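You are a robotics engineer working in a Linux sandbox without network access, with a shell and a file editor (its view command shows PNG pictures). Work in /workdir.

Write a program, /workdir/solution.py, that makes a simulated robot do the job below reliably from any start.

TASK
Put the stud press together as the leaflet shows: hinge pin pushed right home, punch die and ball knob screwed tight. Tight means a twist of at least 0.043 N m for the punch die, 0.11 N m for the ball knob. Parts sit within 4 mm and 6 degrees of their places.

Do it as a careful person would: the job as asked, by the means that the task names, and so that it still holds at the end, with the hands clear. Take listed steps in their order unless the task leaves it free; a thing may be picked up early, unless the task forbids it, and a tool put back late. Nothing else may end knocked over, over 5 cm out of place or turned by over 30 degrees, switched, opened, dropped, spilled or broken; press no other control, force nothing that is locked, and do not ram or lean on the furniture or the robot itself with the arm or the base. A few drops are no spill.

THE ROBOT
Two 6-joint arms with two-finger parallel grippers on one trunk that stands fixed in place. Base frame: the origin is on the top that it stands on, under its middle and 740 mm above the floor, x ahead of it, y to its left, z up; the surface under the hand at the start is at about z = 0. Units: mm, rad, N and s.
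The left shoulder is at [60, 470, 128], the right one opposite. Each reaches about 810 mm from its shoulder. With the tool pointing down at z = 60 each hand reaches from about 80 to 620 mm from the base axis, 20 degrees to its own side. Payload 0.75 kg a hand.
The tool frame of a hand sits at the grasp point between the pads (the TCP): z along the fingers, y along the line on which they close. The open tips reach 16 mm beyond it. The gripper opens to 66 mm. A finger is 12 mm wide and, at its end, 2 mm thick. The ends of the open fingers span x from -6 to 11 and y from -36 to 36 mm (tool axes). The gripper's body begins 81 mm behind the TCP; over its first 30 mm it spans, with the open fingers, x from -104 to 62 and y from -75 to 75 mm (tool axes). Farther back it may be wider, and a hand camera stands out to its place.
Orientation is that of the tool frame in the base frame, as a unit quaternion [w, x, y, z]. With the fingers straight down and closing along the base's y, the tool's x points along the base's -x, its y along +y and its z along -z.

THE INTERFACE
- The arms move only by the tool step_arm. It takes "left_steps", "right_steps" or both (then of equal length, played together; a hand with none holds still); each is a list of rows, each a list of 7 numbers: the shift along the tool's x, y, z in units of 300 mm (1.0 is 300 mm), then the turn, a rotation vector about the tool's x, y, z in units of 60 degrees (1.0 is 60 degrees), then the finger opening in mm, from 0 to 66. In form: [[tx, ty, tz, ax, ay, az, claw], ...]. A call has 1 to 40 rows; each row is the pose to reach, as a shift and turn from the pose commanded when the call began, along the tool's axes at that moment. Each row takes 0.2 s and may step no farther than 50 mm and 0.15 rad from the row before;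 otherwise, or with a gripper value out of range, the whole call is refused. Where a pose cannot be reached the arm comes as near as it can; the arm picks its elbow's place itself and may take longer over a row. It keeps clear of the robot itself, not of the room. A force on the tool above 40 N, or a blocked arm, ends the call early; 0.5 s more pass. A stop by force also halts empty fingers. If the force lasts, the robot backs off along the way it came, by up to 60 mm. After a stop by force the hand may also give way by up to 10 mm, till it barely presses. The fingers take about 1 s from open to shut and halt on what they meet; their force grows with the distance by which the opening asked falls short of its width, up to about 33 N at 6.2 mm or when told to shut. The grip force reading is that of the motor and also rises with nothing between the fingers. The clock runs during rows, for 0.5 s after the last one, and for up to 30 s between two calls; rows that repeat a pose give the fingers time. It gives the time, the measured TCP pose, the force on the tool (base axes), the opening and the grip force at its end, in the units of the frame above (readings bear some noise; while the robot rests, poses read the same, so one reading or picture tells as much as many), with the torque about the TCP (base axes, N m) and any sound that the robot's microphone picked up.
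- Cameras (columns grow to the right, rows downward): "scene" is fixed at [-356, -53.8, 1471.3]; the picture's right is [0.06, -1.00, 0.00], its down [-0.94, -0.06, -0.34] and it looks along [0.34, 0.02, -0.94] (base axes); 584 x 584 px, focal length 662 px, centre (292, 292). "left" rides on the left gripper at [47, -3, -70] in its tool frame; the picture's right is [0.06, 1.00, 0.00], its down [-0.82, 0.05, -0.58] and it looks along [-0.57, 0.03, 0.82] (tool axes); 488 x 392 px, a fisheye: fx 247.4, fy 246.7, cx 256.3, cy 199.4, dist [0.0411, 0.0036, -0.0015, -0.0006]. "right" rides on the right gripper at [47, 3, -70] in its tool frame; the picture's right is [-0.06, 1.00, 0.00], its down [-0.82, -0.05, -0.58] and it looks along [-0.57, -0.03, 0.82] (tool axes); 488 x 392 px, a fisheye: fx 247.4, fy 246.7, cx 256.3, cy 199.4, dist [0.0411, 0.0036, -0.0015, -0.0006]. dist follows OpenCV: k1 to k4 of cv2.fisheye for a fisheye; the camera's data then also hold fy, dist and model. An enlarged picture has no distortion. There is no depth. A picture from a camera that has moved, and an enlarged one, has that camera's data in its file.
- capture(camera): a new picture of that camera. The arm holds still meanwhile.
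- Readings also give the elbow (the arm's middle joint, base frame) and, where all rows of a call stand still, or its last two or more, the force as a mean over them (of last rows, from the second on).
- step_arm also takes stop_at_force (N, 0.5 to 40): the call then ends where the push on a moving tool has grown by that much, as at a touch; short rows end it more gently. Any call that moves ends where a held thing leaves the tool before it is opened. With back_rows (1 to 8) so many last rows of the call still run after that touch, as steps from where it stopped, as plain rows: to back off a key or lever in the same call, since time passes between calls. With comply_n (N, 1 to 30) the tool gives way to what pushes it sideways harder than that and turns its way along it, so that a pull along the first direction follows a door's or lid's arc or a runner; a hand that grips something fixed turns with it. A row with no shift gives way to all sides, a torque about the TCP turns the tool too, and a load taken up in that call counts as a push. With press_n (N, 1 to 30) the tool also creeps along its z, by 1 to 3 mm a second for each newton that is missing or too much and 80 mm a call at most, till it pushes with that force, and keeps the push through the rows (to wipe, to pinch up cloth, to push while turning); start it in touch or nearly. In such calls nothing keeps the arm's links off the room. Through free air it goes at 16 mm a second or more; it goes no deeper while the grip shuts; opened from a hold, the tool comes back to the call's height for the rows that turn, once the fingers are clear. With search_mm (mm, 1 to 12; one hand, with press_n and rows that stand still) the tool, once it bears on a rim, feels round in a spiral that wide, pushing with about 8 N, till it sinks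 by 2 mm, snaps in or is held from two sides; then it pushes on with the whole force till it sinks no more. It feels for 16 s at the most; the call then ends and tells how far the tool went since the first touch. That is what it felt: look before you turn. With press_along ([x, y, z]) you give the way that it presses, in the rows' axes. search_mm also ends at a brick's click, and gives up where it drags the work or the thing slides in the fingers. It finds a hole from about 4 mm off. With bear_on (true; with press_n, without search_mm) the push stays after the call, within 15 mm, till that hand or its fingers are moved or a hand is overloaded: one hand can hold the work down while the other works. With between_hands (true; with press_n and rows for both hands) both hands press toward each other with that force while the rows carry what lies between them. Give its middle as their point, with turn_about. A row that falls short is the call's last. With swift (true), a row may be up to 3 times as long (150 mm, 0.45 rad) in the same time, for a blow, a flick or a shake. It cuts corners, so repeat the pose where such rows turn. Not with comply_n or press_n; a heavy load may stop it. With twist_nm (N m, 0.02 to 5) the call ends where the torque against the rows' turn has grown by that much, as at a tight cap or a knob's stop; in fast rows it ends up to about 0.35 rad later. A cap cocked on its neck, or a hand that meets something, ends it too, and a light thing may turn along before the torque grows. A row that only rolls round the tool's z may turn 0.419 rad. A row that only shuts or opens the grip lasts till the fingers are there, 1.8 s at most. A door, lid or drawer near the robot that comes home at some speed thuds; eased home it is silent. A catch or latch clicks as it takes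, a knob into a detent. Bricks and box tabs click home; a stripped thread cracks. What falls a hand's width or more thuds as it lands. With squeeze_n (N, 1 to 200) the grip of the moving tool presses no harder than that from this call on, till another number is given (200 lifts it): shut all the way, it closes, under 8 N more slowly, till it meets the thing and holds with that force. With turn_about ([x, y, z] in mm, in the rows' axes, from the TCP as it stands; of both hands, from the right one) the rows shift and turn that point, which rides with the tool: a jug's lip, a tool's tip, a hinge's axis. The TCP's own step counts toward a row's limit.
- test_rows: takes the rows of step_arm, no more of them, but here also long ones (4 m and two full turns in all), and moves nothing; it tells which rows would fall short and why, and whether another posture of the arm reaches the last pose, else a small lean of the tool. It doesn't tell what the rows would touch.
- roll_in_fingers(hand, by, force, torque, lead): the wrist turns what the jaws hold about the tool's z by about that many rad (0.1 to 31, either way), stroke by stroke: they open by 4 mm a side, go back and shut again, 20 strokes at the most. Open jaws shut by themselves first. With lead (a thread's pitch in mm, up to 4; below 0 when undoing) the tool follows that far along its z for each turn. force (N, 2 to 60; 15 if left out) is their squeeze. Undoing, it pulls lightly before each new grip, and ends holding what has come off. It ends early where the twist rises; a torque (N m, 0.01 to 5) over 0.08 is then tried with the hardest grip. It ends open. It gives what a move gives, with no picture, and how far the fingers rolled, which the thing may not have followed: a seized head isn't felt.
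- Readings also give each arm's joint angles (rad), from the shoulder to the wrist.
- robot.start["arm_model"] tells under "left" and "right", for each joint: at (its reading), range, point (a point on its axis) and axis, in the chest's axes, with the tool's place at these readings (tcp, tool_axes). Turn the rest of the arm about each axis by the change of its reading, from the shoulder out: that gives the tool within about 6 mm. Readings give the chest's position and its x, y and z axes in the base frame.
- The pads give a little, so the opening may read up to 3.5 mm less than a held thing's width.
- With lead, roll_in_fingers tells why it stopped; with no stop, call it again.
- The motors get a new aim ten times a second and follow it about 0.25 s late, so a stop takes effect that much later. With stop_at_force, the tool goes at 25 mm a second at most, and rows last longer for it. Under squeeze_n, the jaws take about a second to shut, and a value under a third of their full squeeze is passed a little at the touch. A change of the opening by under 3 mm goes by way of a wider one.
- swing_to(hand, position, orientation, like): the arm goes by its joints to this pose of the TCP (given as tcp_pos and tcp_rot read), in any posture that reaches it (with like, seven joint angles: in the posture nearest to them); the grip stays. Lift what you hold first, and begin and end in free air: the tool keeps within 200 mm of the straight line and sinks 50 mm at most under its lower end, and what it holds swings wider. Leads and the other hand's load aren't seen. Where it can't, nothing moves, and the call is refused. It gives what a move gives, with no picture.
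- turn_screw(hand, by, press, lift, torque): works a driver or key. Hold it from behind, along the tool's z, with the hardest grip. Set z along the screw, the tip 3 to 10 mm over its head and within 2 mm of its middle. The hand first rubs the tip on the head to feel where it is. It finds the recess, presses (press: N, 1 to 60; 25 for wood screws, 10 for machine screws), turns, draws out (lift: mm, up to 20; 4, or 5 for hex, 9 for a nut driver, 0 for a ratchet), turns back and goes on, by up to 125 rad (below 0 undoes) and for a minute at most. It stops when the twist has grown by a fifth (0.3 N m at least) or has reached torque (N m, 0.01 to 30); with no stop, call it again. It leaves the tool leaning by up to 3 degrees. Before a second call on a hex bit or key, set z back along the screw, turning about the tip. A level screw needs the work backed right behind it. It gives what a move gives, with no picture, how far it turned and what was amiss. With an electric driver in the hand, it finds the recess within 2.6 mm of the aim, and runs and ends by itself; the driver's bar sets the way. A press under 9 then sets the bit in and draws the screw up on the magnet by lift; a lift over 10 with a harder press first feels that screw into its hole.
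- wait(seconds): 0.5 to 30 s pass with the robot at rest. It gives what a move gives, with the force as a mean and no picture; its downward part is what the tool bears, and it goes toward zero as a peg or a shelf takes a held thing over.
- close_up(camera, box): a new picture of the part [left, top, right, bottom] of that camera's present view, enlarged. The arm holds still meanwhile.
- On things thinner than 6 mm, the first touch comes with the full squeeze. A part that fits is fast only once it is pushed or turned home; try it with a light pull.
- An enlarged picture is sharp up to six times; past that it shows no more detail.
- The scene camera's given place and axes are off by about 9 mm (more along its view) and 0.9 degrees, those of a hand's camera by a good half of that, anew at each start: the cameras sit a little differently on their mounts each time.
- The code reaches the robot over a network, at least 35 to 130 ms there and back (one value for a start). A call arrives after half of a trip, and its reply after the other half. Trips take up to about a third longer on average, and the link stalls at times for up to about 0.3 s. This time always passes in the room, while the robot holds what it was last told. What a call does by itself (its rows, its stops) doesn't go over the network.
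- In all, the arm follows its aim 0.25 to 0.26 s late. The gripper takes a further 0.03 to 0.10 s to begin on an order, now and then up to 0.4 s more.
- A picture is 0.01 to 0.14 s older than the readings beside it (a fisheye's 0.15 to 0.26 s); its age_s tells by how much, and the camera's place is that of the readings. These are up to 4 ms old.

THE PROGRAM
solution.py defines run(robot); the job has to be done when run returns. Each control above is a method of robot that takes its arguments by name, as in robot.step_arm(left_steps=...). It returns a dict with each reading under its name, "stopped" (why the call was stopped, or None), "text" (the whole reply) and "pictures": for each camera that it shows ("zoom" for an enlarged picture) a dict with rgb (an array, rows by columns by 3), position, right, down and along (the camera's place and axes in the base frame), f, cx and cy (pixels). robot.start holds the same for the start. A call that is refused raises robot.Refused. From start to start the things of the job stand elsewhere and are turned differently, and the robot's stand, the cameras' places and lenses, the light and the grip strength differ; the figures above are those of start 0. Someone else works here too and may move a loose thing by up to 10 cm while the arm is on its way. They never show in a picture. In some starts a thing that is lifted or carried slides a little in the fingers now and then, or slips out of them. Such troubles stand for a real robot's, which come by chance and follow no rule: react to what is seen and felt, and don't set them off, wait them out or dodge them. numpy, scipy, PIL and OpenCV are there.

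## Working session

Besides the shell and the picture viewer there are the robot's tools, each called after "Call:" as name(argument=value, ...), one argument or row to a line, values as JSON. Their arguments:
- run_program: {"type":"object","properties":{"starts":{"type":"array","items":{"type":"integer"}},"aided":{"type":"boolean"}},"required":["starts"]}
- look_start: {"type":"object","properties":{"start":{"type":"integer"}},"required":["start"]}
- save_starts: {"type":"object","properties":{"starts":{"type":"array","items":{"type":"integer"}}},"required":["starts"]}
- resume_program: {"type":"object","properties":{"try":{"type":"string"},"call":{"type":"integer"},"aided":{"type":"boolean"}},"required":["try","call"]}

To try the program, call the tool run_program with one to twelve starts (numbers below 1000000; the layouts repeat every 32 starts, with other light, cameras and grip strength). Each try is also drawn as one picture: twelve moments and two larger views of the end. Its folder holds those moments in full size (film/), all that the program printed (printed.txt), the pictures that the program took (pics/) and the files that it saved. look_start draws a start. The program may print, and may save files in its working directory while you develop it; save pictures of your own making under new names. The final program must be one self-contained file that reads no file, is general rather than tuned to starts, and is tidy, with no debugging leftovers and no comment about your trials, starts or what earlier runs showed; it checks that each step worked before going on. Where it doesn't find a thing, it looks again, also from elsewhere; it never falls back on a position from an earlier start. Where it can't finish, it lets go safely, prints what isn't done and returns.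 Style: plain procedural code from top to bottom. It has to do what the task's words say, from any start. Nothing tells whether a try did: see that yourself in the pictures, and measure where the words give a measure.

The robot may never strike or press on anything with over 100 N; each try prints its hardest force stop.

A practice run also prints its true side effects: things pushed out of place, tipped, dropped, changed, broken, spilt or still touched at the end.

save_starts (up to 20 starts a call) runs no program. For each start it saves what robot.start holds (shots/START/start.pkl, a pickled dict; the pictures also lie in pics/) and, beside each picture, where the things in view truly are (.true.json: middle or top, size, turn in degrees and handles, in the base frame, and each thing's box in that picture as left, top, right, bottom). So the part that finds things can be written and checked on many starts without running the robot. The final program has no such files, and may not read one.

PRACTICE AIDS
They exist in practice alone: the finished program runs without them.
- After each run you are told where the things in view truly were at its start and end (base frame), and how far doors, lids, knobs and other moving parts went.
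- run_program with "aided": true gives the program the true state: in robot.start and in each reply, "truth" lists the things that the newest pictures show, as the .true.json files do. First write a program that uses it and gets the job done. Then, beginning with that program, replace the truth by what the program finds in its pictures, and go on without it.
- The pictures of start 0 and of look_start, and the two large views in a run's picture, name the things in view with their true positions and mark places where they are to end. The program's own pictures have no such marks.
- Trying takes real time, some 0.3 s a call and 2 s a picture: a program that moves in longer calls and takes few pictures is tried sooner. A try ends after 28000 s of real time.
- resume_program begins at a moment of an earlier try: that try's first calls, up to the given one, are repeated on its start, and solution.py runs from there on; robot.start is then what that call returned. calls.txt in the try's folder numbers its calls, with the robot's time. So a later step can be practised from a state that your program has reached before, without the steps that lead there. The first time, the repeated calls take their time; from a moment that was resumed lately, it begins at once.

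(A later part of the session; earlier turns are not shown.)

```bash
cd /workdir && ls && wc -l src/*.py && cat src/k_fetch.py
```

```text
dev
final_055.py.txt
pics
runs
shots
solution.py
src
src_047
src_049
src_050
src_051
src_052
src_053
src_054
src_055
start0
   111 src/a_math.py
   106 src/b_arm.py
   171 src/c_shape.py
   199 src/d_image.py
   175 src/e_things.py
   290 src/f_motion.py
   246 src/g_sight.py
   391 src/h_search.py
   270 src/i_hold.py
   148 src/j_frame.py
   238 src/k_fetch.py
   548 src/l_steps.py
  2893 total


# ---------------------------------------------------------------- fetching the parts

# From how high, in degrees, some parts are best seen at their places.
VIEW_RISE = {"spring": (35, 55), "punch": (5, 30)}

# Where the lever may pass from hand to hand, and how the left hand then holds it.
MEETINGS = pose(p=[(260, -130, 330), (220, -170, 310), (290, -90, 340)])
EDGE_GRASPS = grasps_at([aimed(EY, side * EX, (54, 0, 0)) for side in (-1, 1)], 10, (0,), (24,))


def off_place(name, T):
    """How far a part at T is from its place: sideways, along its way there, and in tilt."""
    T = inv(place_of(name)) @ T
    if name == "lever":
        return norm(T[[0, 2], 3]), T[1, 3], norm(rotvec(T))
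    return norm(T[:2, 3]), T[2, 3], np.arccos(np.clip(T[2, 2], -1, 1))


def in_place(name, short=2.5):
    """Tells whether a part was last seen at its place, or at most so far short of it."""
    aside, gap, tilt = off_place(name, world[name]) if name in world else (np.inf,) * 3
    return aside < {"spring": 4, "pin": 4, "knob": 7}.get(name, 2.5) and -3.5 < gap < short and tilt < 6 * DEG


def inspect(name, T):
    """Looks closely for a part at its place or on its way in near T. Notes its pose, and tells whether it was there."""
    hand = PARTS[name].hand
    park(other(hand))
    views = two_views(hand, name, place_of(name), 25, VIEW_RISE.get(name, (15, 60)))
    anchors, place, gap = anchors_for(name, views), place_of(name), np.clip(off_place(name, T)[1], 0, 40)
    span, gap, tilt = (8, max(gap, 9), 0.002) if name == "knob" else (4, gap, 0.03)
    doubt, shifts = np.diag([2.5] * 3 + [tilt] * 3) ** 2, grid(span, 1.3, place, (-1, 0, 1) if name == "pin" else range(-3, 4))
    sways = SWAYS if name == "lever" else SWAYS[:1]
    fits = [home_in(name, views, place @ drawn_back(name, start) @ sways, shifts, doubt, *anchors)
            for start in (np.arange(0, gap + 7, 2.5) if name == "pin" else np.arange(0, gap + 4, 6))]
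    T, share = max(fits, key=lambda fit: fit[1])
    if share > min(SURE[name], 0.5):
        world[name] = T
    return share > min(SURE[name], 0.5)


def locate(name):
    """Makes sure where a part is, and searches for it if it has gone."""
    T = world[name] if name in world else mislaid[name]
    aside, gap, _ = off_place(name, T)
    if aside < 20 and -15 < gap < max(PARTS[name].gaps) + 15 and (inspect(name, T) or inspect(name, T)):
        return
    edges = MODELS[name]["edges"]
    resting_there = np.min(distance_to(obstacles([name], False), apply(T, edges[:, :3]), 30) - edges[:, 12]) < 7
    if not (resting_there and any(look_closely(name, T) for _ in range(2))):
        forget(name)
        seek(nearer_hand(T[:3, 3]), [name], T[:3, 3] * (1, 1, 0), anyhow=True)


def free_spots(name, hand, avoid):
    """Spots on the table with room round them, within reach of this hand and of the part's own."""
    spots = np.stack(np.meshgrid(np.arange(0, 400, 15), np.arange(-400, 400, 15), 10.0), -1).reshape(-1, 3)
    room = distance_to(obstacles([name, "table"]), spots, 200)
    if len(avoid):
        room = np.minimum(room, norm(spots[:, None] - avoid[::7]).min(1))
    room -= min(MODELS[name]["radius"], 90)
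    cost = 30 * ramp(room, 70, 0) ** 2
    for side in (hand, PARTS[name].hand):
        far = norm(spots[:, :2] - SHOULDER[side][:2])
        cost += 30 * ramp(far, 420, 680) ** 2 + 20 * ramp(far, 290, 150)
    chosen = []
    for i in np.argsort(cost):
        if room[i] > 15 and len(chosen) < 4 and all(norm(spots[i] - spots[k]) > 70 for k in chosen):
            chosen.append(i)
    return spots[chosen] * (1, 1, 0), cost[chosen]


def stations(name, hand, avoid=()):
    """Poses in which a part can be put down, and how hard it is to take it from each for its place."""
    yaws = turn(EZ, np.arange(0, 360, 45) * DEG)
    if name == "knob":
        rests = [(np.eye(4), 0)] + [(T @ turn(EY, tilt * DEG), tilt) for tilt in (20, 45, 90) for T in yaws[::2]]
        rests = [(moved(T, z=16), price) for T, price in rests]
    elif name in ("lever", "pin"):
        rests = [(T @ rest, 0) for rest in RESTS[name][0][:1] + FALLEN[name][:1] for T in yaws]
    else:
        rests = [(T @ FALLEN[name][0], 10) for T in yaws] + [(RESTS[name][0][0], 0)] * (name != "cup")
    found = [(moved(T, *spot_), price + 0.3 * cost) for spot_, cost in zip(*free_spots(name, hand, avoid)) for T, price in rests]
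    if name == "punch" and "ram" in mounted:
        found.append((world["ram"] @ shift(0, 0, 95.8) @ RESTS[name][0][0], -5))
    part = PARTS[name]
    usual = [grasp for grasp in part.fitting if grasp.opening == part.fitting[0].opening][::-2][:6]
    taking = [min(rate_grasp(part.hand, name, T, grasp)[0] for grasp in usual) for T, _ in found]
    return np.array([T for T, _ in found]), np.array([price for _, price in found]) + np.minimum(taking, 90)


def rate_stations(hand, name, grip, opening, places, prices):
    """The tool poses that put a part, held so, down at one of the stations, and the cost of each."""
    solids = surroundings(hand, [name, other(hand)])
    for count, rise in ((14, 0), (14, 3.5), (14, 7), (60, 3.5)):
        best = np.argsort(prices)[:count]
        tools = moved(places[best, None] @ spins_of(name) @ inv(grip), z=rise).reshape(-1, 4, 4)
        ways = np.stack([tools, moved(tools, z=25), back(tools, 40)], 1)
        cost = rate_poses(hand, ways, solids, opening, want=8, need=-1.5)
        if np.isfinite(cost).any():
            break
    return tools, cost + 5 * rise + np.repeat(prices[best], len(spins_of(name)))


def put_down(hand, places, prices):
    """Sets the held part down at the best of the stations."""
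    arm = arms[hand]
    tools, cost = rate_stations(hand, arm.held, arm.grip, arm.wide, places, prices)
    tool = tools[go_to_best(hand, moved(tools, z=25), cost)]
    arm.way_out = moved(tool, z=25)
    slide(hand, moved(tool, z=8), 6)
    settle(hand, moved(tool, z=8), 1.2, 3)
    if tool[2, 3] > 150:
        gauge(hand, [zoom(hand, held_pose(hand)[:3, 3] - 20 * EZ, 45)], 0.005)
        tool = moved(tool_pose(hand), *(places[np.argmax(places[:, 2, 3])] - held_pose(hand))[:3, 3])
        settle(hand, moved(tool, z=5), 1.0, 3)
        arm.wide = max(arm.wide, arm.width + 15)
    for _ in range(2):
        slide(hand, moved(tool, z=-1.5), 2)
        if tool_pose(hand)[2, 3] < tool[2, 3] + 1.2 or arm.force[2] > 12:
            break
    let_go(hand)


def lift(hand):
    """Lifts the held part clear; a pin that sticks in the frame is drawn out along its axis."""
    sticks = arms[hand].held == "pin" and off_place("pin", held_pose(hand))[0] < 5
    slide(hand, moved(tool_pose(hand), *32 * (place_of("pin")[:3, 2] if sticks else EZ)), 5)


def restage(name, avoid=(), need=0.5):
    """Shifts a part to where it is easier to take, out of the way of the points to avoid. Tells whether it could."""
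    T, plans = world[name], []
    for hand in HANDS:
        picks = [(*rate_grasp(hand, name, T, grasp, need=need), grasp) for grasp in PARTS[name].shifting]
        picks = sorted([pick for pick in picks if np.isfinite(pick[0])], key=lambda pick: pick[0])[:12]
        if picks:
            places, prices = stations(name, hand, avoid)
            for cost, tool, grasp in picks:
                cost += rate_stations(hand, name, grasp.grip, grasp.opening, places, prices)[1].min()
                plans.append((cost + link.dice.uniform(0, 3), hand, tool, grasp, places, prices))
    cost, hand, tool, grasp, places, prices = min(plans, key=lambda plan_: plan_[0], default=[np.inf] * 6)
    if np.isfinite(cost):
        park(other(hand))
        take(hand, name, tool, grasp)
        lift(hand)
        put_down(hand, places, prices)
        locate(name)
    return np.isfinite(cost)


def make_room(name, avoid=np.zeros((0, 3))):
    """Shifts the nearest loose neighbour of a part that the fingers cannot get at.

    Where that would not help, the fingertips wedge their way in beside the part.
    """
    T = world[name]
    hemmed = any(np.isfinite(rate_grasp(hand, name, T, grasp, LOOSE)[0]) for grasp in PARTS[name].shifting for hand in HANDS)
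    for apart, neighbour in sorted((norm((world[near] - T)[:2, 3]), near) for near in LOOSE
                                   if near in world and near not in mounted + [name]):
        if hemmed and apart < 160:
            locate(neighbour)
            if restage(neighbour, np.vstack([avoid, T[:3, 3] * (1, 1, 0) + grid(90, 6)])):
                return
    if not restage(name, avoid, -3):
        raise Setback(f"there is no way to take the {name}")


def stage(name):
    """Sees to it that a part, just located, lies where it can be taken for its place. Returns tool pose and grasp."""
    for limit in [42, 55] * (name != "lever") + [np.inf] * 3:
        cost, tool, grasp = choose_grasp(name, world[name])
        if cost < limit:
            return tool, grasp
        if not restage(name):
            if np.isfinite(cost):
                return tool, grasp
            make_room(name)
    raise Setback(f"the {name} could not be laid ready")


def pass_lever(giver, grasps, look):
    """Holds the lever out level, and lets the other hand take it by the handiest of the grasps."""
    taker, arm = other(giver), arms[giver]
    park(taker)
    poses = (MEETINGS[:, None, None] @ SPINS[:, None] @ turn(EX, [0, np.pi]) @ shift(-87, -16, 0)).reshape(-1, 4, 4)
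    costs = np.array([rate_poses(taker, approach(poses @ grasp.pose), obstacles(), grasp.opening) for grasp in grasps])
    tools = poses @ inv(arm.grip)
    best = go_to_best(giver, tools, costs.min(0) + rate_poses(giver, tools[:, None], obstacles(), load=load_of(giver)))
    settle(giver, tools[best], 2, 3)
    grasp, world["lever"] = grasps[costs[:, best].argmin()], held_pose(giver)
    tool = world["lever"] @ grasp.pose
    if look:
        take(taker, "lever", tool, grasp)
    else:
        travel(taker, back(tool, 45), opening=grasp.opening)
        close_on(taker, "lever", tool, grasp)
    arm.held, arms[taker].origin = None, arm.origin
    let_go(giver)


def turn_lever_over():
    """The left hand takes the lever from the right by its edge, and gives it back with its other face up."""
    grasps = [grasp for grasp in PARTS["lever"].fitting if not wrong_face("lever", grasp) and not grasp.price]
    grasp = min(grasps, key=lambda way: rate_place("right", "lever", way.grip, way.width, (0, 28))[1].min())
    pass_lever("right", EDGE_GRASPS, False)
    pass_lever("left", [grasp], True)
    park("left")


def fetch(name):
    """Takes up a part that has just been located, so that it can be put in its place. Tells in which hand."""
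    hand = PARTS[name].hand
    tool, grasp = stage(name)
    park(other(hand))
    take(hand, name, tool, grasp)
    lift(hand)
    if wrong_face(name, grasp):
        turn_lever_over()
    return hand


def clear_hands():
    """Backs both hands out of the work, puts down what they hold and parks them."""
    for hand, arm in arms.items():
        if not arm.held:
            set_fingers(hand, max(arm.opening, arm.wide))
        withdraw(hand)
    for hand in sorted(HANDS, key=lambda side: bool(arms[side].held)):
        if arms[hand].held:
            places, prices = stations(arms[hand].held, hand)
            origin = arms[hand].origin
            if arms[hand].held != "knob" and off_place(arms[hand].held, origin)[0] > 25:
                places, prices = np.array([origin, *places]), np.append(prices.min(initial=50) - 1, prices)
            put_down(hand, places, prices)
        park(hand)
```

```bash
cd /workdir && cat src/l_steps.py
```

```text
# ---------------------------------------------------------------- putting the parts in

# Where a tip is tried, in turn, round the spot at which the hole seems to be: along the fingers, and across them.
DITHER = [(0, 0), (0, 0), (1, 0), (-1, 0), (0, 0.7), (0, -0.7), (2, 0), (-2, 0), (1, 1), (-1, -1), (1, -1), (-1, 1)]
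PIN_DITHER = [(0, 0), (2, 0), (-2, 0), (0, 0), (3.6, 0), (-3.6, 0), (1, 1), (-1, -1), (1, -1), (-1, 1),
              (2.6, 1), (-2.6, -1), (2.6, -1), (-2.6, 1), (0, 0)]

# At what height on the ram's axis a part is watched going in, and from how many degrees above.
WATCHES = {"cup": (ANVIL_TOP, (5, 35)), "spring": (HEAD_TOP, (35, 55)), "ram": (HEAD_TOP + 30, (28, 48)),
           "punch": (92, (5, 35))}

# The sides, in the frame's axes, from which the knob is watched onto its stud.
KNOB_SIDES = unit([(-0.2, 0.95, 0.25), (-0.5, 0.1, 0.85)])


def tool_for(hand, place, gap=0.0):
    """The tool pose that has the held round part at its place, drawn back along its axis by the gap."""
    T = aimed(place[:3, 2], held_pose(hand)[:3, 0], place[:3, 3])
    return T @ shift(0, 0, gap) @ inv(arms[hand].grip)


def gap_left(hand):
    """How far the held part still has to go."""
    return off_place(arms[hand].held, held_pose(hand))[1]


def bring(hand, gap, run_up=0):
    """Carries the held part to a gap before its place, spun so that the hand has room for the rest of the way.

    The last `run_up` mm are level and slow. With the knob, the wrist arrives wound back, ready to screw.
    """
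    arm = arms[hand]
    tools, cost = rate_place(hand, arm.held, arm.grip, arm.width, (gap, *PARTS[arm.held].gaps))
    tools = tools[:, 0]
    starts = moved(tools, *-run_up * unit(tools[:, :3, 2] * (1, 1, 0)).T)
    if arm.held == "knob":
        cost += 5 * np.abs(rough_joints(hand, tools)[:, 5] + 2.4)
    if run_up:
        cost += 0.5 * rate_poses(hand, starts[:, None], surroundings(hand), arm.width + 8, want=9, need=-2)
    best = go_to_best(hand, starts, cost)
    if run_up:
        settle(hand, starts[best], 1.2, 3)
        slide(hand, tools[best], 4)
    arm.way_out = tools[best]


def hover(hand, place, gap, within=0.5):
    """Holds the round part a gap before its place, right on the axis."""
    settle(hand, tool_for(hand, place, gap), within, 5, 1 - 0.7 * np.abs(place[:3, 2]), arms[hand].grip)


def way_ahead(hand):
    """The room that the arm takes on the rest of the held part's way."""
    name = arms[hand].held
    tools = [tool_for(hand, place_of(name), gap) for gap in np.arange(0, max(gap_left(hand), 1), 30)]
    return [solid for tool in tools for solid in arm_solids(hand, [name], rough_joints(hand, tool))]


def post_watch(hand):
    """Puts the other hand's camera where it sees the held part go in, across this hand's line of sight."""
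    name = arms[hand].held
    mouth, elevations = WATCHES[name]
    points = apply(world["frame"], mouth * EZ) + np.outer([2, 6, 12, 20], place_of(name)[:3, 2])
    own_view = dict(hand=hand, q=arms[hand].q)
    go_and_see(other(hand), points, (130, 190), elevations, [name], [own_view], 80, shun=way_ahead(hand))


def watch_knob(side):
    """Puts the left hand's camera where it sees the stud from this side."""
    points = apply(place_of("knob"), np.outer([-30, -12, -4, 4, 12], EZ))
    go_and_see("left", points, (140, 200), (5, 70), ["knob", "lever"], side=world["frame"][:3, :3] @ side)


def pictures_of(hand, sight):
    """Enlarged pictures of the ball `sight`, from the cameras that show best how the held part goes in."""
    if arms[hand].held != "knob":
        return [zoom(side, *sight) for side in ([hand] if arms[hand].held == "pin" else HANDS)]
    first = zoom("left", *sight)
    watch_knob(KNOB_SIDES[np.argmin(KNOB_SIDES @ ((camera_pose(first)[:3, 3] - sight[0]) @ world["frame"][:3, :3]))])
    return [first, zoom("left", *sight)]


def line_up(hand, gap, sight):
    """Holds the round part a gap before its place, as the cameras see it. Returns the place to aim at.

    While the ram is above the spring, it is aimed at the spring's middle.
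    """
    arm = arms[hand]
    for _ in range(3):
        views = pictures_of(hand, sight)
        anchors, place = gauge(hand, views), place_of(arm.held)
        if arm.held == "ram" and gap > 85:
            place[:2, 3] = follow_spring(views, anchors)
        if arm.held in WATCHES and clearance(other(hand), arms[other(hand)].q, way_ahead(hand))[0] < 6:
            post_watch(hand)
        miss = offset(held_pose(hand), tool_for(hand, place, gap) @ arm.grip)
        hover(hand, place, gap)
        if norm(np.cross(miss[:3], place[:3, 2])) < 2.5 and norm(miss[3:]) < 0.04:
            break
    return place


def follow_spring(views, anchors):
    """Where the spring's middle stands now."""
    doubt = np.diag([3, 3, 0.3, 0.003, 0.003, 0.01]) ** 2
    world["spring"], share = home_in("spring", views, [world["spring"]], grid(5, 0.8), doubt, *anchors)
    if share < 0.3 or off_place("spring", world["spring"])[0] > 7:
        forget("spring")
        raise Setback("the spring has left its place")
    return world["spring"][:2, 3]


def gap_seen(hand, sight):
    """How far the held part still has to go, as the cameras see it, where the thing that it goes on may give way."""
    arm = arms[hand]
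    grips = arm.grip, arm.sure_grip
    gauge(hand, pictures_of(hand, sight))
    gap = gap_left(hand)
    arm.grip, arm.sure_grip = grips
    return gap


def probe(hand, place, mouth, depths):
    """Pushes the held part's tip in by each of the depths in turn. Tells whether it followed."""
    for depth in depths:
        slide(hand, tool_for(hand, place, mouth - depth), 2)
        if gap_left(hand) > mouth - 2.2 - (depth - depths[0]):
            return False
    return True


def thread_in(hand, mouth, depths, sight):
    """Gets the held part's tip into the hole that it meets at the gap `mouth`, trying until it goes in."""
    name = arms[hand].held
    for x, y in PIN_DITHER if name == "pin" else DITHER:
        place = line_up(hand, mouth + 4, sight)
        if x or y:
            sideways = aimed(place[:3, 2], tool_pose(hand)[:3, 2])[:3, :2]
            place = moved(place, *sideways @ (x, y))
            hover(hand, place, mouth + 4)
        if probe(hand, place, mouth, depths) and (name != "knob" or gap_seen(hand, sight) < mouth - 1.8):
            return
        slide(hand, moved(tool_pose(hand), *(mouth + 5 - gap_left(hand)) * place[:3, 2]), 2.5, lean=True)
    raise Setback(f"the {name} does not go in")


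def feed(hand, gaps):
    """Moves the held part on along its axis, as far as it follows."""
    for gap in gaps:
        slide(hand, tool_for(hand, place_of(arms[hand].held), gap), 2.5)
        if gap_left(hand) > gap + 5:
            return


def confirm(name, short=2.5):
    """Looks whether a part that was let go sits at its place."""
    for _ in range(2):
        locate(name)
        if in_place(name, short):
            return
    raise Setback(f"the {name} does not sit right")


def free_roll(hand):
    """How far the wrist can roll on before its range ends or the hand would meet the leaflet."""
    arm = arms[hand]
    angles = np.linspace(min(1.0, 2.7 - arm.q[5]), 2.7 - arm.q[5], 40)
    gaps = clearance(hand, arm.q + np.outer(angles, np.eye(6)[5]), placed(MODELS["leaflet"]["solids"], world["leaflet"]))
    return angles[np.argmax(np.append(gaps[1:] < 4, True))]


def screw_home(hand, start, squeeze, twist, lead, plenty):
    """Turns what is between the fingers clockwise, stroke by stroke from the tool pose `start`, until it is tight.

    It is tight when it has twice met the twist at once, or when it has been given more turn (`plenty`, in rad)
    than its thread can take and drags between the pads. The hand follows by `lead` mm a turn.
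    """
    arm, firm, drags = arms[hand], 0, []
    holding, arm.held, arm.way_out = arm.held, None, back(start, 40)
    for _ in range(60):
        if not holding:
            roll(hand, rough_joints(hand, start)[5] - arm.q[5])
            settle(hand, start, 1.0, 3)
            set_fingers(hand, 0, lean=True, squeeze_n=squeeze)
        if arm.gap < arm.wide - 24:
            raise Setback("there is nothing to turn between the fingers")
        before, holding = arm.q[5], False
        met = "torque" in (roll(hand, free_roll(hand), 0.1, twist_nm=twist)["stopped"] or "")
        turned = arm.q[5] - before
        drags.append(abs(arm.torque @ tool_pose(hand)[:3, 2]))
        open_up(hand)
        firm, plenty = (firm + (turned < 0.9)) * met, plenty - turned
        if firm >= 2 or plenty < (0 if np.mean(drags[-3:]) > np.mean(drags[:3]) + 0.055 else -20):
            return
        start = back(start, -lead * turned / (2 * np.pi))
    raise Setback("the thread does not come tight")


def fit_cup():
    hand, mouth = fetch("cup"), apply(world["frame"], ANVIL_TOP * EZ)
    bring(hand, 24)
    post_watch(hand)
    thread_in(hand, 15, [6], (mouth + 8 * EZ, 38))
    feed(hand, (4, -0.5))
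    let_go(hand)
    confirm("cup")


def fit_spring():
    hand, mouth = fetch("spring"), place_of("spring")[:3, 3]
    bring(hand, 18)
    post_watch(hand)
    line_up(hand, 6, (mouth + 12 * EZ, 40))
    slide(hand, tool_for(hand, place_of("spring"), -1.5), 2.5)
    let_go(hand)
    confirm("spring")


def fit_ram():
    hand, seat = fetch("ram"), place_of("spring")[:3, 3]
    bring(hand, 108)
    post_watch(hand)
    thread_in(hand, 87.7, [4.5, 9], (seat + 44 * EZ, 50))
    slide(hand, moved(tool_pose(hand), z=68 - gap_left(hand)), 2)
    slide(hand, tool_for(hand, place_of("ram"), 64), 2)
    thread_in(hand, 57.7, [4.5, 9], (seat + 20 * EZ, 50))
    feed(hand, (40, 28, 15, 1))
    let_go(hand)
    note_frame(world["frame"])
    confirm("ram")


def ram_lift(hand):
    """How far the ram stands above its place, as the hand over it sees it."""
    T = place_of("ram")
    view = zoom(hand, apply(T, (0, 0, 80)), 45)
    doubt = np.diag([0.5, 0.5, 4, 0.004, 0.004, 0.03]) ** 2
    seen, _ = home_in("ram", [view], [T], np.outer(np.arange(-2, 13, 0.8), EZ), doubt, *anchored([view], "frame"))
    return seen[2, 3] - T[2, 3]


def fit_punch():
    """One hand holds the punch die up into the ram; the other turns the ram down onto it."""
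    place, engaged = place_of("punch"), in_place("punch", 6)
    if engaged:
        hand = PARTS["punch"].hand
        take(hand, "punch", *stage("punch"))
    else:
        hand = fetch("punch")
        bring(hand, 15, 32)
        post_watch(hand)
        line_up(hand, 13, (place[:3, 3] - 14 * EZ, 38))
    turner = other(hand)
    tools = world["ram"] @ SPINS @ back(across(92, 0), 6)
    leaning = turn(unit(np.cross(tools[0, :3, 3] - SHOULDER[turner], EZ)), 10 * DEG)
    leaning = pose(leaning[:3, :3] @ tools[:, :3, :3], tools[:, :3, 3])
    cost = rate_poses(turner, approach(leaning), surroundings(turner, ["ram"]), 40, want=8, need=0.5)
    best = np.argmin(cost + np.abs(rough_joints(turner, tools)[:, 5]))
    tool = last_look(turner, "ram", leaning[best], 40)[1] @ inv(world["ram"]) @ tools[best]
    if not engaged:
        slide(hand, tool_for(hand, place, 4), 2)
        hover(hand, place, 4)
        for radius in (1.2, 2, 2.8, 3.6, None):
            if radius is None or off_place("punch", held_pose(hand))[0] > 3.5:
                raise Setback("the punch does not go in")
            if ram_lift(turner) < 2.5:
                break
            circle(hand, tool_for(hand, place, 4), EZ, radius)
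    slide(hand, moved(tool_pose(hand), z=gap_left(hand) + 1), 2)
    arms[turner].wide, arms[turner].way_out = 40, tool_pose(turner)
    reach_in(turner, moved(tool, z=2))
    arms[hand].held, arms[hand].way_out = None, back(tool_pose(hand), 40)
    world["punch"] = place
    start = moved(tool, z=2) @ turn(EZ, -2.6 - arms[turner].q[5])
    screw_home(turner, start, 200, 0.12, 0, 30)
    withdraw(turner)
    let_go(hand)
    park(turner)
    refind_frame(hand, world["frame"])
    confirm("punch", 1.2)


def watch_lever(side, elevations):
    """A picture from the left hand, from this side, of the held lever's eye and of the hinge."""
    hinge = apply(world["frame"], HINGE)
    if side is not None:
        points = apply(world["frame"], HINGE + [[0, 0, 15], [0, 0, 25], [20, 0, 25], [-14, 0, 8]])
        go_and_see("left", points, (140, 200), elevations, ["lever"], side=world["frame"][:3, :3] @ side)
    return zoom("left", [hinge + 10 * EZ, apply(held_pose("right"), (85, 0, 0))], 30)


def slot_lever(hand, place):
    """Gets the held lever's eye down between the cheeks, dipping it by a turn of the wrist."""
    arm = arms[hand]
    bring(hand, 50)
    slide(hand, moved(place, z=28) @ inv(arm.grip), 8)
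    settle(hand, moved(place, z=27) @ inv(arm.grip), 1.5, 3, pivot=arm.grip)
    for count, aside in enumerate((0, 0, 0.4, 0, -0.4, 0.8, 0, -0.8, 1.2, 0, -1.2, 0.4)):
        sides = [(None, None)] if count % 3 else [(EY, (5, 35)), ((-0.8, 0, 0.6), (20, 60))]
        gauge(hand, [watch_lever(*side) for side in sides])
        above = moved(place @ shift(0, 0, aside), z=27) @ inv(arm.grip)
        settle(hand, above, 0.3, 6, 0.15 + 0.85 * np.abs(place[:3, 2]), arm.grip)
        tool = tool_pose(hand)
        dip = -12.5 / np.cross(tool[:3, 2], (held_pose(hand) - tool)[:3, 3])[2]
        roll(hand, dip, 0.03)
        if held_pose(hand)[2, 3] < place[2, 3] + 18.5 and abs(arm.torque @ tool[:3, 2]) < 0.3:
            slide(hand, moved(place, z=1) @ inv(arm.grip), 2, pivot=arm.grip)
            if gap_left(hand) < 6:
                return
            slide(hand, above, 3, lean=True, pivot=arm.grip)
        else:
            roll(hand, -dip, 0.05)
    raise Setback("the lever does not go between the cheeks")


def work_pin_in(hand):
    """Pushes the held pin on, too lightly to tip the frame, and twists it to and fro so that it does not bind."""
    place, beat, goal = place_of("pin"), np.arange(1, 33), arms[hand].goal
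    twists = place @ turn(EZ, 0.14 * np.sin(beat * np.pi / 4)) @ inv(place)
    aims = [pushing(hand, tool, -4 * place[:3, 2], tool[:3, 3]) for tool in twists @ tool_for(hand, place, gap_left(hand) - 2)]
    drive(hand, goal + (aims - goal) * np.minimum(beat / 4, 1)[:, None], lean=True)


def run_pin_through(holder, pinner, place):
    """Works the pin through the lever's eye and the far cheek. Where it stalls, the eye is led round in a circle."""
    for radius in (1.5, 1.5, 1.5, 2.5, 2.5, 3.5, 3.5, 4.5, 2.5, 2.5):
        gap = gap_left(pinner)
        if gap > 5:
            work_pin_in(pinner)
        if gap < 12:
            return
        if gap_left(pinner) > gap - 2:
            circle(holder, place @ inv(arms[holder].grip), place[:3, 2], radius)
    raise Setback("the pin does not go through the lever")


def fit_lever():
    """One hand holds the lever between the cheeks; the other runs the hinge pin through them."""
    locate("pin")
    pin_tool, pin_grasp = stage("pin")
    holder, pinner = fetch("lever"), PARTS["pin"].hand
    place, hinge = place_of("lever") @ turn(EZ, 2 * DEG), apply(world["frame"], HINGE)
    slot_lever(holder, place)
    take(pinner, "pin", pin_tool, pin_grasp)
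    lift(pinner)
    for side in (EY, None, None):
        gauge(holder, [watch_lever(side, (0, 25))])
        miss = norm((held_pose(holder) - place)[:3, 3] @ place[:3, :2])
        settle(holder, place @ inv(arms[holder].grip), 0.6, 5, pivot=arms[holder].grip)
        if miss < 1.5:
            break
    bring(pinner, 55)
    thread_in(pinner, 38.6, [9], (hinge + np.outer([-8, 78], place_of("pin")[:3, 2]), 20))
    run_pin_through(holder, pinner, place)
    let_go(pinner)
    let_go(holder)
    confirm("lever")


def fit_pin():
    """Pushes the hinge pin right home with the shut fingertips."""
    hand, place = PARTS["pin"].hand, place_of("pin")
    for push in (8, 10, 12):
        if not in_place("pin", 26):
            break
        tools = (place @ shift(0, 0, 56.2) @ SPINS[:, None] @ across(0, [0, 15, -15]) @ shift(0, 0, -16)).reshape(-1, 4, 4)
        ways = np.stack([moved(tools, *gap * place[:3, 2]) for gap in (35, 0)], 1)
        cost = rate_poses(hand, ways, surroundings(hand, ["pin"]), 0, want=10, need=0)
        arms[hand].way_out, tool = ways[go_to_best(hand, ways[:, 0], cost, opening=0)]
        near = moved(tool, *(off_place("pin", world["pin"])[1] + 6) * place[:3, 2])
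        slide(hand, near, 6)
        settle(hand, near, 1.0, 3)
        slide(hand, moved(tool, *-push * place[:3, 2]), 2)
        withdraw(hand)
        world["pin"] = place
        locate("pin")
        if in_place("pin", 1.0):
            return
    raise Setback("the pin is not home")


def show_hole(hand):
    """Shows the held knob to the other hand's camera and notes where its hole is. Tells how far that is off the tool's axis."""
    arm, watcher = arms[hand], other(hand)
    poses = aimed(unit((0.2, 1, 0.35)), -EZ, (300, -130, 340)) @ SPINS
    go_to_best(hand, poses, rate_poses(hand, poses[:, None], surroundings(hand), load=load_of(hand)))
    T = held_pose(hand)
    go_and_see(watcher, [T[:3, 3] + 16 * tool_pose(hand)[:3, 2]], (130, 170), (5, 40), ["knob"], side=tool_pose(hand)[:3, 2])
    view = zoom(watcher, T[:3, 3], 32)
    shifts = grid(10, 1, facing(camera_pose(view), T[:3, 3]))
    seen, _ = home_in("knob", [view], [T], shifts, np.diag([4, 4, 4, 0.002, 0.002, 0.002]) ** 2, slack=0.1)
    hole = find_hole(view, seen[:3, 3], tool_pose(hand)[:3, 1])
    hole = tool_pose(hand)[:3, 1] if hole is None else hole
    arm.grip = arm.sure_grip = inv(tool_pose(hand)) @ aimed(-hole, T[:3, 0], T[:3, 3])
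    return angle_between(hole, tool_pose(hand)[:3, 2])


def knob_stroke(hand, point):
    """The tool pose, at this point and along the stud, from which a long stroke starts with the fingers level."""
    tools = aimed(-place_of("knob")[:3, 2], np.array([EZ, -EZ]), point)
    wrist = rough_joints(hand, tools)[:, 5]
    return tools[np.argmin(np.where(wrist > -2.9, wrist, np.inf))]


def reach_for_knob(hand):
    """Puts the open fingers round the knob on its stud. Returns the tool pose."""
    park(other(hand))
    tool, _ = last_look(hand, "knob", knob_stroke(hand, apply(world["knob"], 3 * EZ)), 46)
    arms[hand].wide, arms[hand].way_out = 46, back(tool, 45)
    reach_in(hand, tool)
    return tool


def swing_straight(hand):
    """Swings the lever by its knob, about the hinge, into the frame's middle plane."""
    hinge = world["frame"] @ shift(*HINGE)
    swing = hinge @ turn(EZ, -azimuth((inv(hinge) @ place_of("knob"))[:3, 3])) @ inv(hinge)
    slide(hand, swing @ tool_pose(hand, arms[hand].goal), 1.5, lean=True, rest=1)
    note_frame(world["frame"])


def fit_knob():
    hand = PARTS["knob"].hand
    if norm((world["knob"] - world["frame"] @ PLACES["knob"])[:3, 3]) < 25:
        start = reach_for_knob(hand)
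    else:
        fetch("knob")
        if show_hole(hand) > 9 * DEG:
            raise Setback("the knob's hole points aside")
        bring(hand, 40)
        slide(hand, tool_for(hand, place_of("knob"), 21), 5)
        watch_knob(KNOB_SIDES[0])
        thread_in(hand, 11.3, [8], (apply(place_of("knob"), -2 * EZ), 45))
        swing_straight(hand)
        arms[hand].wide, world["knob"] = 46, place_of("knob")
        start = knob_stroke(hand, tool_for(hand, world["knob"], 6.5)[:3, 3])
    screw_home(hand, start, PARTS["knob"].squeeze, 0.14, 1.0, 56)
    withdraw(hand)
    confirm("knob", 3)


def lever_sway(hand):
    """Notes how the lever stands, and tells how far its knob is beside the frame's middle plane."""
    place = place_of("lever")
    park(other(hand))
    views, axes = two_views(hand, "lever", place, 25, (30, 80)), np.kron(np.eye(2), place[:3, :3])
    doubt = axes @ np.diag([0.5, 0.5, 0.5, 0.005, 0.03, 0.002]) ** 2 @ axes.T
    T, share = home_in("lever", views, place @ SWAYS, grid(4, 1.3, place, range(-3, 4)), doubt, *anchored(views, "frame", 0.01))
    if share < 0.4:
        raise Setback("the lever cannot be made out")
    world["lever"] = T
    world["knob"] = place_of("knob")
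    return abs((inv(world["frame"]) @ world["knob"])[1, 3])


def straighten_lever(hand):
    reach_for_knob(hand)
    set_fingers(hand, 0, squeeze_n=PARTS["knob"].squeeze)
    swing_straight(hand)
    let_go(hand)


def last_touches():
    """Leaves the lever in the middle of its play and the pin right home. Seeing to one may upset the other."""
    hand, pushed = PARTS["knob"].hand, False
    for limit in (1.6, 2, 2, 2.2, 2.2, 2.5, 2.5, 3, 3, 3):
        if lever_sway(hand) > limit:
            straighten_lever(hand)
            pushed = False
        elif pushed:
            return
        else:
            mounted.remove("pin")
            locate("pin")
            fit_pin()
            mounted.append("pin")
            pushed = True
    raise Setback("the lever does not stand straight")


# ---------------------------------------------------------------- the job

STEPS = {"cup": fit_cup, "spring": fit_spring, "ram": fit_ram, "punch": fit_punch, "lever": fit_lever, "pin": fit_pin,
         "knob": fit_knob}
SIDES = {"left": (["die tray", "cup", "spring", "ram", "punch", "pin"], (150, 230, 0)),
         "right": (["lever tray", "lever", "knob"], (130, -210, 0))}


def look_round():
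    """Finds the frame, learns the arms' errors from it, and finds all the other things."""
    if "leaflet" not in world:
        park("right")
        find_frame("left")
        for hand in HANDS:
            study_frame(hand, 6)
            park(hand)
        find_leaflet()
    for hand, (names, centre) in SIDES.items():
        names = [name for name in names if name not in world and (name not in mislaid or "tray" in name)]
        if names:
            seek(hand, names, np.array(centre))


def assemble():
    """Does whatever is left of the job."""
    look_round()
    if not mounted:
        set_frame()
    for name, step in STEPS.items():
        if name not in mounted:
            locate(name)
            if name in ("punch", "pin", "knob") or not in_place(name):
                step()
            mounted.append(name)
            note_frame(world["frame"])
    last_touches()


def finish(robot):
    """Works at the job until it is done, taking it up anew after each setback."""
    troubles = (Setback, robot.Refused, ValueError, LookupError)
    for attempt in range(16):
        try:
            if attempt:
                clear_hands()
                if "leaflet" in world:
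                    refind_frame("left", world["frame"])
            assemble()
            clear_hands()
            print("The stud press is put together.")
            return
        except troubles as trouble:
            print("Setback:", trouble)
    try:
        clear_hands()
    except troubles as trouble:
        print("Setback:", trouble)
    print("Not done:", ", ".join(name for name in STEPS if name not in mounted) or "the last checks")


def run(robot):
    link.robot = robot
    take_readings(robot.start)
    for hand in HANDS:
        as_view(hand, robot.start["pictures"][hand])
    finish(robot)
```

```bash
cd /workdir && cat src/i_hold.py; cat /tmp/pd.py
```

```text
# ---------------------------------------------------------------- taking and holding

def grasps_at(poses, width, shorts, rooms=(14,), price=0.0, askew=(0,)):
    """Ways to take a part where it is so wide, from tool poses in its axes.

    The TCP stays one of the `shorts` before the pose, and the fingers open by one of the `rooms` more than
    the width. The first of each is the best. Fingers that come in so many degrees `askew` turn the part square.
    """
    return [SimpleNamespace(pose=back(T @ turn(EX, angle * DEG), short), grip=inv(back(T, short)), width=width,
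                            opening=min(width + room, 66), price=price + 5 * (short - shorts[0]) + 0.7 * (rooms[0] - room))
            for T in poses for short in shorts for room in rooms for angle in askew]


def across(height, leans):
    """Tool poses at that height on a round part's axis. A lean above 0 has the camera on its upper side."""
    return shift(0, 0, height) @ turn(EY, np.pi + np.asarray(leans) * DEG)


def endwise(height, asides=(0,), spins=(0,)):
    """Tool poses at that height on a round part's axis, with the fingers closing along that axis."""
    return [standing(0, 0, height, spin * DEG) @ aimed(EX, side * EY) @ shift(aside - PAD_X, 0, 0)
            for side in (-1, 1) for spin in spins for aside in asides]


def flat_on(x, y, course, leans):
    """Tool poses across the lever where its bar runs so many degrees off its x, from either face and either way round."""
    return [standing(x, y, 0, (course + way) * DEG) @ turn(EX, face * DEG) @ turn(EY, lean * DEG)
            for face in (180, 0) for way in (0, 180) for lean in leans]


ALL_ROUND, SIDE_ON = np.arange(-165, 181, 15), np.array([60, 75, 90, 105, 120, -60, -75, -90, -105, -120])
OFF_MIDDLE = [(64, 0, 0), (116, 22, 30), (50, 0, 0)]

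# For each part: the hand that puts it in and its squeeze (N), how far it may swivel between the pads,
# the gaps (mm along its way) at which that hand needs room, the grasps that suit its place,
# and others that serve to shift it first.
PARTS = {
    "cup": SimpleNamespace(
        hand="left", squeeze=200, swivel=0.03, gaps=(0, 22),
        fitting=grasps_at(across(25.3, [-50, -55]), 22, (11,)),
        shifting=grasps_at(across(22, ALL_ROUND), 22, (8, 10, 13), (14, 8))
        + grasps_at(endwise(14.4), 28.8, (9, 13), (14, 8), 20)),
    "spring": SimpleNamespace(
        hand="left", squeeze=200, swivel=0.012, gaps=(0, 15),
        fitting=grasps_at(across(23, [-30, -45, 30, 45]), 22, (9,))
        + grasps_at(across(19, [-60, -75, 60, 75]), 22, (8,), price=4),
        shifting=grasps_at(across(15, ALL_ROUND), 22, (7, 9, 13), (14, 8))
        + grasps_at(endwise(15), 30, (8, 13), (14, 8), 20)),
    "ram": SimpleNamespace(
        hand="left", squeeze=200, swivel=0.1, gaps=(0, 45, 95),
        fitting=grasps_at(across(91.7, [-30, -45]), 27, (9,), (17,))
        + grasps_at(across(91.7, [30, 45]), 27, (9,), (17,), 8)
        + grasps_at(across(91.7, [-60]), 27, (8,), (17,), 4) + grasps_at(across(91.7, [60]), 27, (8,), (17,), 10),
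        shifting=grasps_at(across(91.7, [0, -30, 30, -45, 45, -60, 60]), 27, (8,))
        + grasps_at(across(58, SIDE_ON), 16, (7, 9, 12), (14, 8))
        + grasps_at([*across(14, [135, -135]), *across(40, SIDE_ON), *across(76, SIDE_ON)], 16, (8, 12), price=8)),
    "punch": SimpleNamespace(
        hand="left", squeeze=23, swivel=0.03, gaps=(0, 14),
        fitting=grasps_at(across(18, [100, 105, 110]), 15, (9, 10.5, 12)),
        shifting=grasps_at(across(16, ALL_ROUND), 15, (10, 11.5, 13.5), (14, 9))
        + grasps_at(endwise(15.3, (-3, 0, 3)), 29.7, (10, 12), (14, 8), 30)),
    "lever": SimpleNamespace(
        hand="right", squeeze=200, swivel=0.1, gaps=(0, 28),
        fitting=grasps_at(flat_on(95, 10, 30, [0]), 20, (5, 8, 12), (16,)),
        shifting=grasps_at(flat_on(95, 10, 30, [0]), 20, (5, 8, 12), (16,))
        + grasps_at(flat_on(95, 10, 30, [-45, -25, 25, 45]), 20, (8, 12), (16, 9), 20)
        + grasps_at([T for at in OFF_MIDDLE for T in flat_on(*at, [-45, -25, 0, 25, 45])], 19, (8, 12), price=25)
        + grasps_at([T for at in [(95, 10, 30), *OFF_MIDDLE] for T in flat_on(*at, [0])], 19, (7, 11), (16,), 30, (-22, 22))),
    "pin": SimpleNamespace(
        hand="left", squeeze=200, swivel=0.1, gaps=(8, 45),
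        fitting=grasps_at(across(48, [75, 82, 90, 97, 105, 112]), 15.7, (6, 8, 9.5, 11), (13, 8)),
        shifting=grasps_at(across(47, SIDE_ON), 15.7, (7, 9.5, 11), (13, 8))
        + grasps_at([*across(12, SIDE_ON), *across(25, SIDE_ON)], 7.8, (10, 12), price=12)
        + grasps_at(endwise(47.4, (-3, 3), (0, 5)), 17.6, (19,), (12,), 18)),
    "knob": SimpleNamespace(
        hand="right", squeeze=24, swivel=0.002, gaps=(0, 30),
        fitting=grasps_at(across(0, [0]), 32, (3,), (18, 11)),
        shifting=grasps_at(across(0, ALL_ROUND), 32, (3, 9), (18, 10))),
}


def spins_of(name):
    """The turns about its own axis that leave a part as it is."""
    return np.eye(4)[None] if name == "lever" else SPINS


def drawn_back(name, gaps):
    """The shifts, in a part's axes, back along the way by which it goes to its place."""
    return shift(0, gaps, 0) if name == "lever" else shift(0, 0, gaps)


def approach(tools):
    """Each tool pose with the poses that lead up to it."""
    return np.stack([tools, back(tools, 20), back(tools, 45)], 1)


def sunk_by(name, T):
    """How deep a part at T seems to lie in what is under it, up to 4 mm."""
    edges, rises = MODELS[name]["edges"], np.arange(0, 4.5, 0.5)
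    edges = edges[np.abs(edges[:, 3:6] @ T[2, :3]) < 0.7]
    edges = edges[np.argsort(apply(T, edges[:, :3])[:, 2] - edges[:, 12])[:len(edges) // 2]]
    edges = edges[::len(edges) // 60 + 1]
    gaps = distance_to(obstacles([name], False), apply(moved(T, z=rises), edges[:, :3]).reshape(-1, 3), 20)
    return rises[np.argmin(np.sum(gaps.reshape(len(rises), -1) < edges[:, 12] - 0.2, 1))]


# The tool poses in which the fingers have shut on nothing.
misses = []


def rate_grasp(hand, name, T, grasp, skip=(), need=0.5):
    """The cost of taking a part at T in this way, and the best tool pose for it.

    Where a part seems sunk into what it lies on, the hand will seem so too.
    """
    tools = T @ spins_of(name) @ grasp.pose
    ways = approach(moved(tools, z=sunk_by(name, T)))
    cost = rate_poses(hand, ways, obstacles([name, *skip]), grasp.opening, want=8, need=need)
    for miss in misses:
        apart = offset(miss, tools)
        cost += 25 * ramp(norm(apart[:, :3]), 30, 15) * ramp(norm(apart[:, 3:]), 45 * DEG, 10 * DEG)
    return cost.min() + grasp.price, tools[cost.argmin()]


def rate_place(hand, name, grip, width, gaps):
    """For each spin of a part held so: the tool poses at those gaps from its place, and their cost."""
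    tools = place_of(name) @ spins_of(name)[:, None] @ drawn_back(name, np.array(gaps)) @ inv(grip)
    inside = {"ram": "spring", "punch": "ram", "knob": "lever"}.get(name)
    return tools, rate_poses(hand, tools, surroundings(hand, [name, inside]), width + 8, want=9, need=-2)


def wrong_face(name, grasp):
    """Tells whether a grasp has the lever from the face that the pin has to come from."""
    return name == "lever" and grasp.pose[2, 2] > 0


def choose_grasp(name, T):
    """The best way to take a part at T so that it can be put in its place: cost, tool pose and grasp."""
    part, best = PARTS[name], (np.inf, None, None)
    for grasp in sorted(part.fitting, key=lambda grasp: grasp.price):
        cost, tool = rate_grasp(part.hand, name, T, grasp) if grasp.price < best[0] else (np.inf, None)
        if cost < best[0] and not wrong_face(name, grasp):
            cost += rate_place(part.hand, name, grasp.grip, grasp.width, part.gaps)[1].min()
        if cost < best[0]:
            best = cost, tool, grasp
    return best


def reach_in(hand, tool):
    """Brings the open fingers from just before a tool pose to it."""
    slide(hand, back(tool, 8), 10)
    settle(hand, back(tool, 8), 1.2, 3)
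    slide(hand, tool, 4)
    settle(hand, tool, 1.0, 3)


def last_look(hand, name, tool, opening):
    """Stops just before a tool pose at a part, and corrects it by where the hand's own camera sees the part."""
    model, T = MODELS[name], world[name]
    travel(hand, back(tool, 45), opening=opening)
    settle(hand, back(tool, 45), 2.5, 2)
    view = zoom(hand, apply(T, model["middle"]), model["radius"] + 12)
    shifts = grid(7, 1, facing(camera_pose(view), T[:3, 3]))
    seen, share = home_in(name, [view], [T], shifts, np.diag([2.5, 2.5, 1.2, 0.004, 0.004, 0.03]) ** 2, slack=0.3)
    if share < (0.3 if name in mounted else 0.45):
        raise Setback(f"the {name} is not where it was")
    return seen @ inv(T) @ tool, seen


def take(hand, name, tool, grasp):
    """Takes a part at about this tool pose."""
    tool, world[name] = last_look(hand, name, tool, grasp.opening)
    close_on(hand, name, tool, grasp)


def close_on(hand, name, tool, grasp):
    """Reaches in from just before a tool pose and closes the fingers on a part."""
    arm = arms[hand]
    arm.way_out, arm.wide = back(tool, 45), grasp.opening
    reach_in(hand, tool)
    miss = offset(np.eye(4), inv(tool_pose(hand)) @ tool)
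    drive(hand, [], 0, rest=1, squeeze_n=PARTS[name].squeeze)
    if not -6 < arm.gap - grasp.width < 2.5:
        misses.append(tool)
        raise Setback(f"the fingers missed the {name}")
    arm.origin = world.pop(name)
    arm.grip = arm.sure_grip = nudge(np.eye(4), miss * (1, 0, 1, 0, 1, 0)) @ grasp.grip
    arm.held, arm.width, arm.way_out = name, arm.gap, None


def held_pose(hand):
    return tool_pose(hand) @ arms[hand].grip


def open_up(hand):
    """Takes the strain off the arm and opens the fingers."""
    arm = arms[hand]
    relax(hand)
    if arm.held:
        world[arm.held], arm.held = held_pose(hand), None
    arm.way_out = back(tool_pose(hand), 40)
    set_fingers(hand, arm.wide)


def withdraw(hand):
    """Goes back to where the hand was last in free air."""
    arm = arms[hand]
    way_out, arm.way_out = arm.way_out, None
    if way_out is not None:
        slide(hand, way_out, 4 if arm.held else 8)


def let_go(hand):
    open_up(hand)
    withdraw(hand)


def anchored(views, name, askew=0.003):
    """The cameras' poses as the edges of a known thing in the views tell them, and how far off each may be."""
    T, doubt, cameras, slacks = world[name], np.diag([2.0] * 3 + [askew] * 3) ** 2, [], []
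    for view in views:
        camera = camera_pose(view)
        aim = apply(camera, pixel_rays(view, np.array(view["rgb"].shape[1::-1]) / 2))
        seen, share = home_in(name, [view], [T], grid(4, 0.8, facing(camera, aim)), doubt, slack=0.01)
        sure = share > (0.3 if name == "lever" else 0.36) and norm((seen - T)[:3, 3]) < 3.8 + 1.7 * (share > 0.7)
        cameras.append(T @ inv(seen) @ camera if sure else camera)
        slacks.append(0.15 if sure else 1.5)
    return cameras, slacks


def anchors_for(name, views):
    """The cameras, anchored on the thing that a part goes on. Where that is the lever, notes how it has swung."""
    if name != "knob":
        return anchored(views, "frame")
    place = place_of("lever")
    T, share = home_in("lever", views, place @ SWAYS, grid(6, 1.3, place @ STUD), np.diag([1.0] * 3 + [0.03] * 3) ** 2)
    if share > 0.3:
        world["lever"] = T
    return anchored(views, "lever")


def gauge(hand, views, swivel=None):
    """Measures in the views where the held part is, against the thing that it goes on. Returns the anchored cameras.

    One view leaves much in doubt, so it is weighed against the last grip that was known for sure.
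    Near the spring, whose coils look like its tip, the ram keeps the height that was measured before.
    """
    arm, tool = arms[hand], tool_pose(hand)
    anchors, swivel = anchors_for(arm.held, views), swivel or PARTS[arm.held].swivel
    axes = carry(tool[:3, :3] @ (arm.sure_grip[:3, 3] - 6 * EZ)) @ np.kron(np.eye(2), tool[:3, :3])
    free = np.array([1, 1, 0.1 if arm.held == "ram" and held_pose(hand)[2, 3] < HEAD_TOP + 42 else 1, 1, 1, 1])
    doubt = axes @ np.diag([2.2, 1.3, 1.7, 0.002, swivel, 0.004]) ** 2 @ axes.T * np.outer(free, free)
    pivot, fits = tool @ shift(0, 0, 8), []
    for span, steps in ((4, (0, -1, 1)), (14, (0, -1, 1, -2, 2, -3.2, 3.2, -5, 5))):
        turns = turn(EY, 0.7 * swivel * np.array(steps if swivel > 0.01 else [0]))
        guesses = pivot @ turns @ inv(pivot) @ tool @ arm.sure_grip
        shifts = grid(span, 1.3, tool @ SIDEWAYS, (-3.9, -2.6, -1.3, 0, 1.3, 2.6, 3.9) if arm.held == "knob" else (-1.3, 0, 1.3))
        fits.append(home_in(arm.held, views, guesses, shifts * free[:3], doubt * (span / 4) ** 2, *anchors))
        if fits[0][1] > 0.75:
            break
    shifted = fits[-1][1] > fits[0][1] + 0.1
    T, share = fits[-1 if shifted else 0]
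    if share < 0.25:
        raise Setback(f"the {arm.held} cannot be made out in the fingers")
    arm.grip = inv(tool) @ T
    if len(views) > 1 or shifted and share > 0.7:
        arm.sure_grip = arm.grip
    return anchors
exec(open('/workdir/dev/core.py').read())
run='056_start247'
ns=sorted(int(f[-8:-4]) for f in glob.glob(f'/workdir/runs/{run}/views/*.pkl')); print(ns[-5:])
setcp(run,'punch'); print('lever in tray',(inv(world['lever tray'])@world['lever']).round(2))
v=load(run,ns[-1])
f=open(f'/workdir/runs/{run}/moves.pkl','rb')
while 1:
    try: n,k,kw,r=pickle.load(f)
    except EOFError: break
take_readings(r); world.pop('pin',None)
print(list(world),arms['right'].held,held_pose('right').round(2),arms['right'].origin.round(2))
print(free_spots('lever','right',()))
places,prices=stations('lever','right'); print(len(places),prices)
if len(places):
    tools,cost=rate_stations('right','lever',arms['right'].grip,36,places,prices); print(cost)
    print([ (round(T[2,2]),) for T in places[np.argsort(prices)[:14]]])
```

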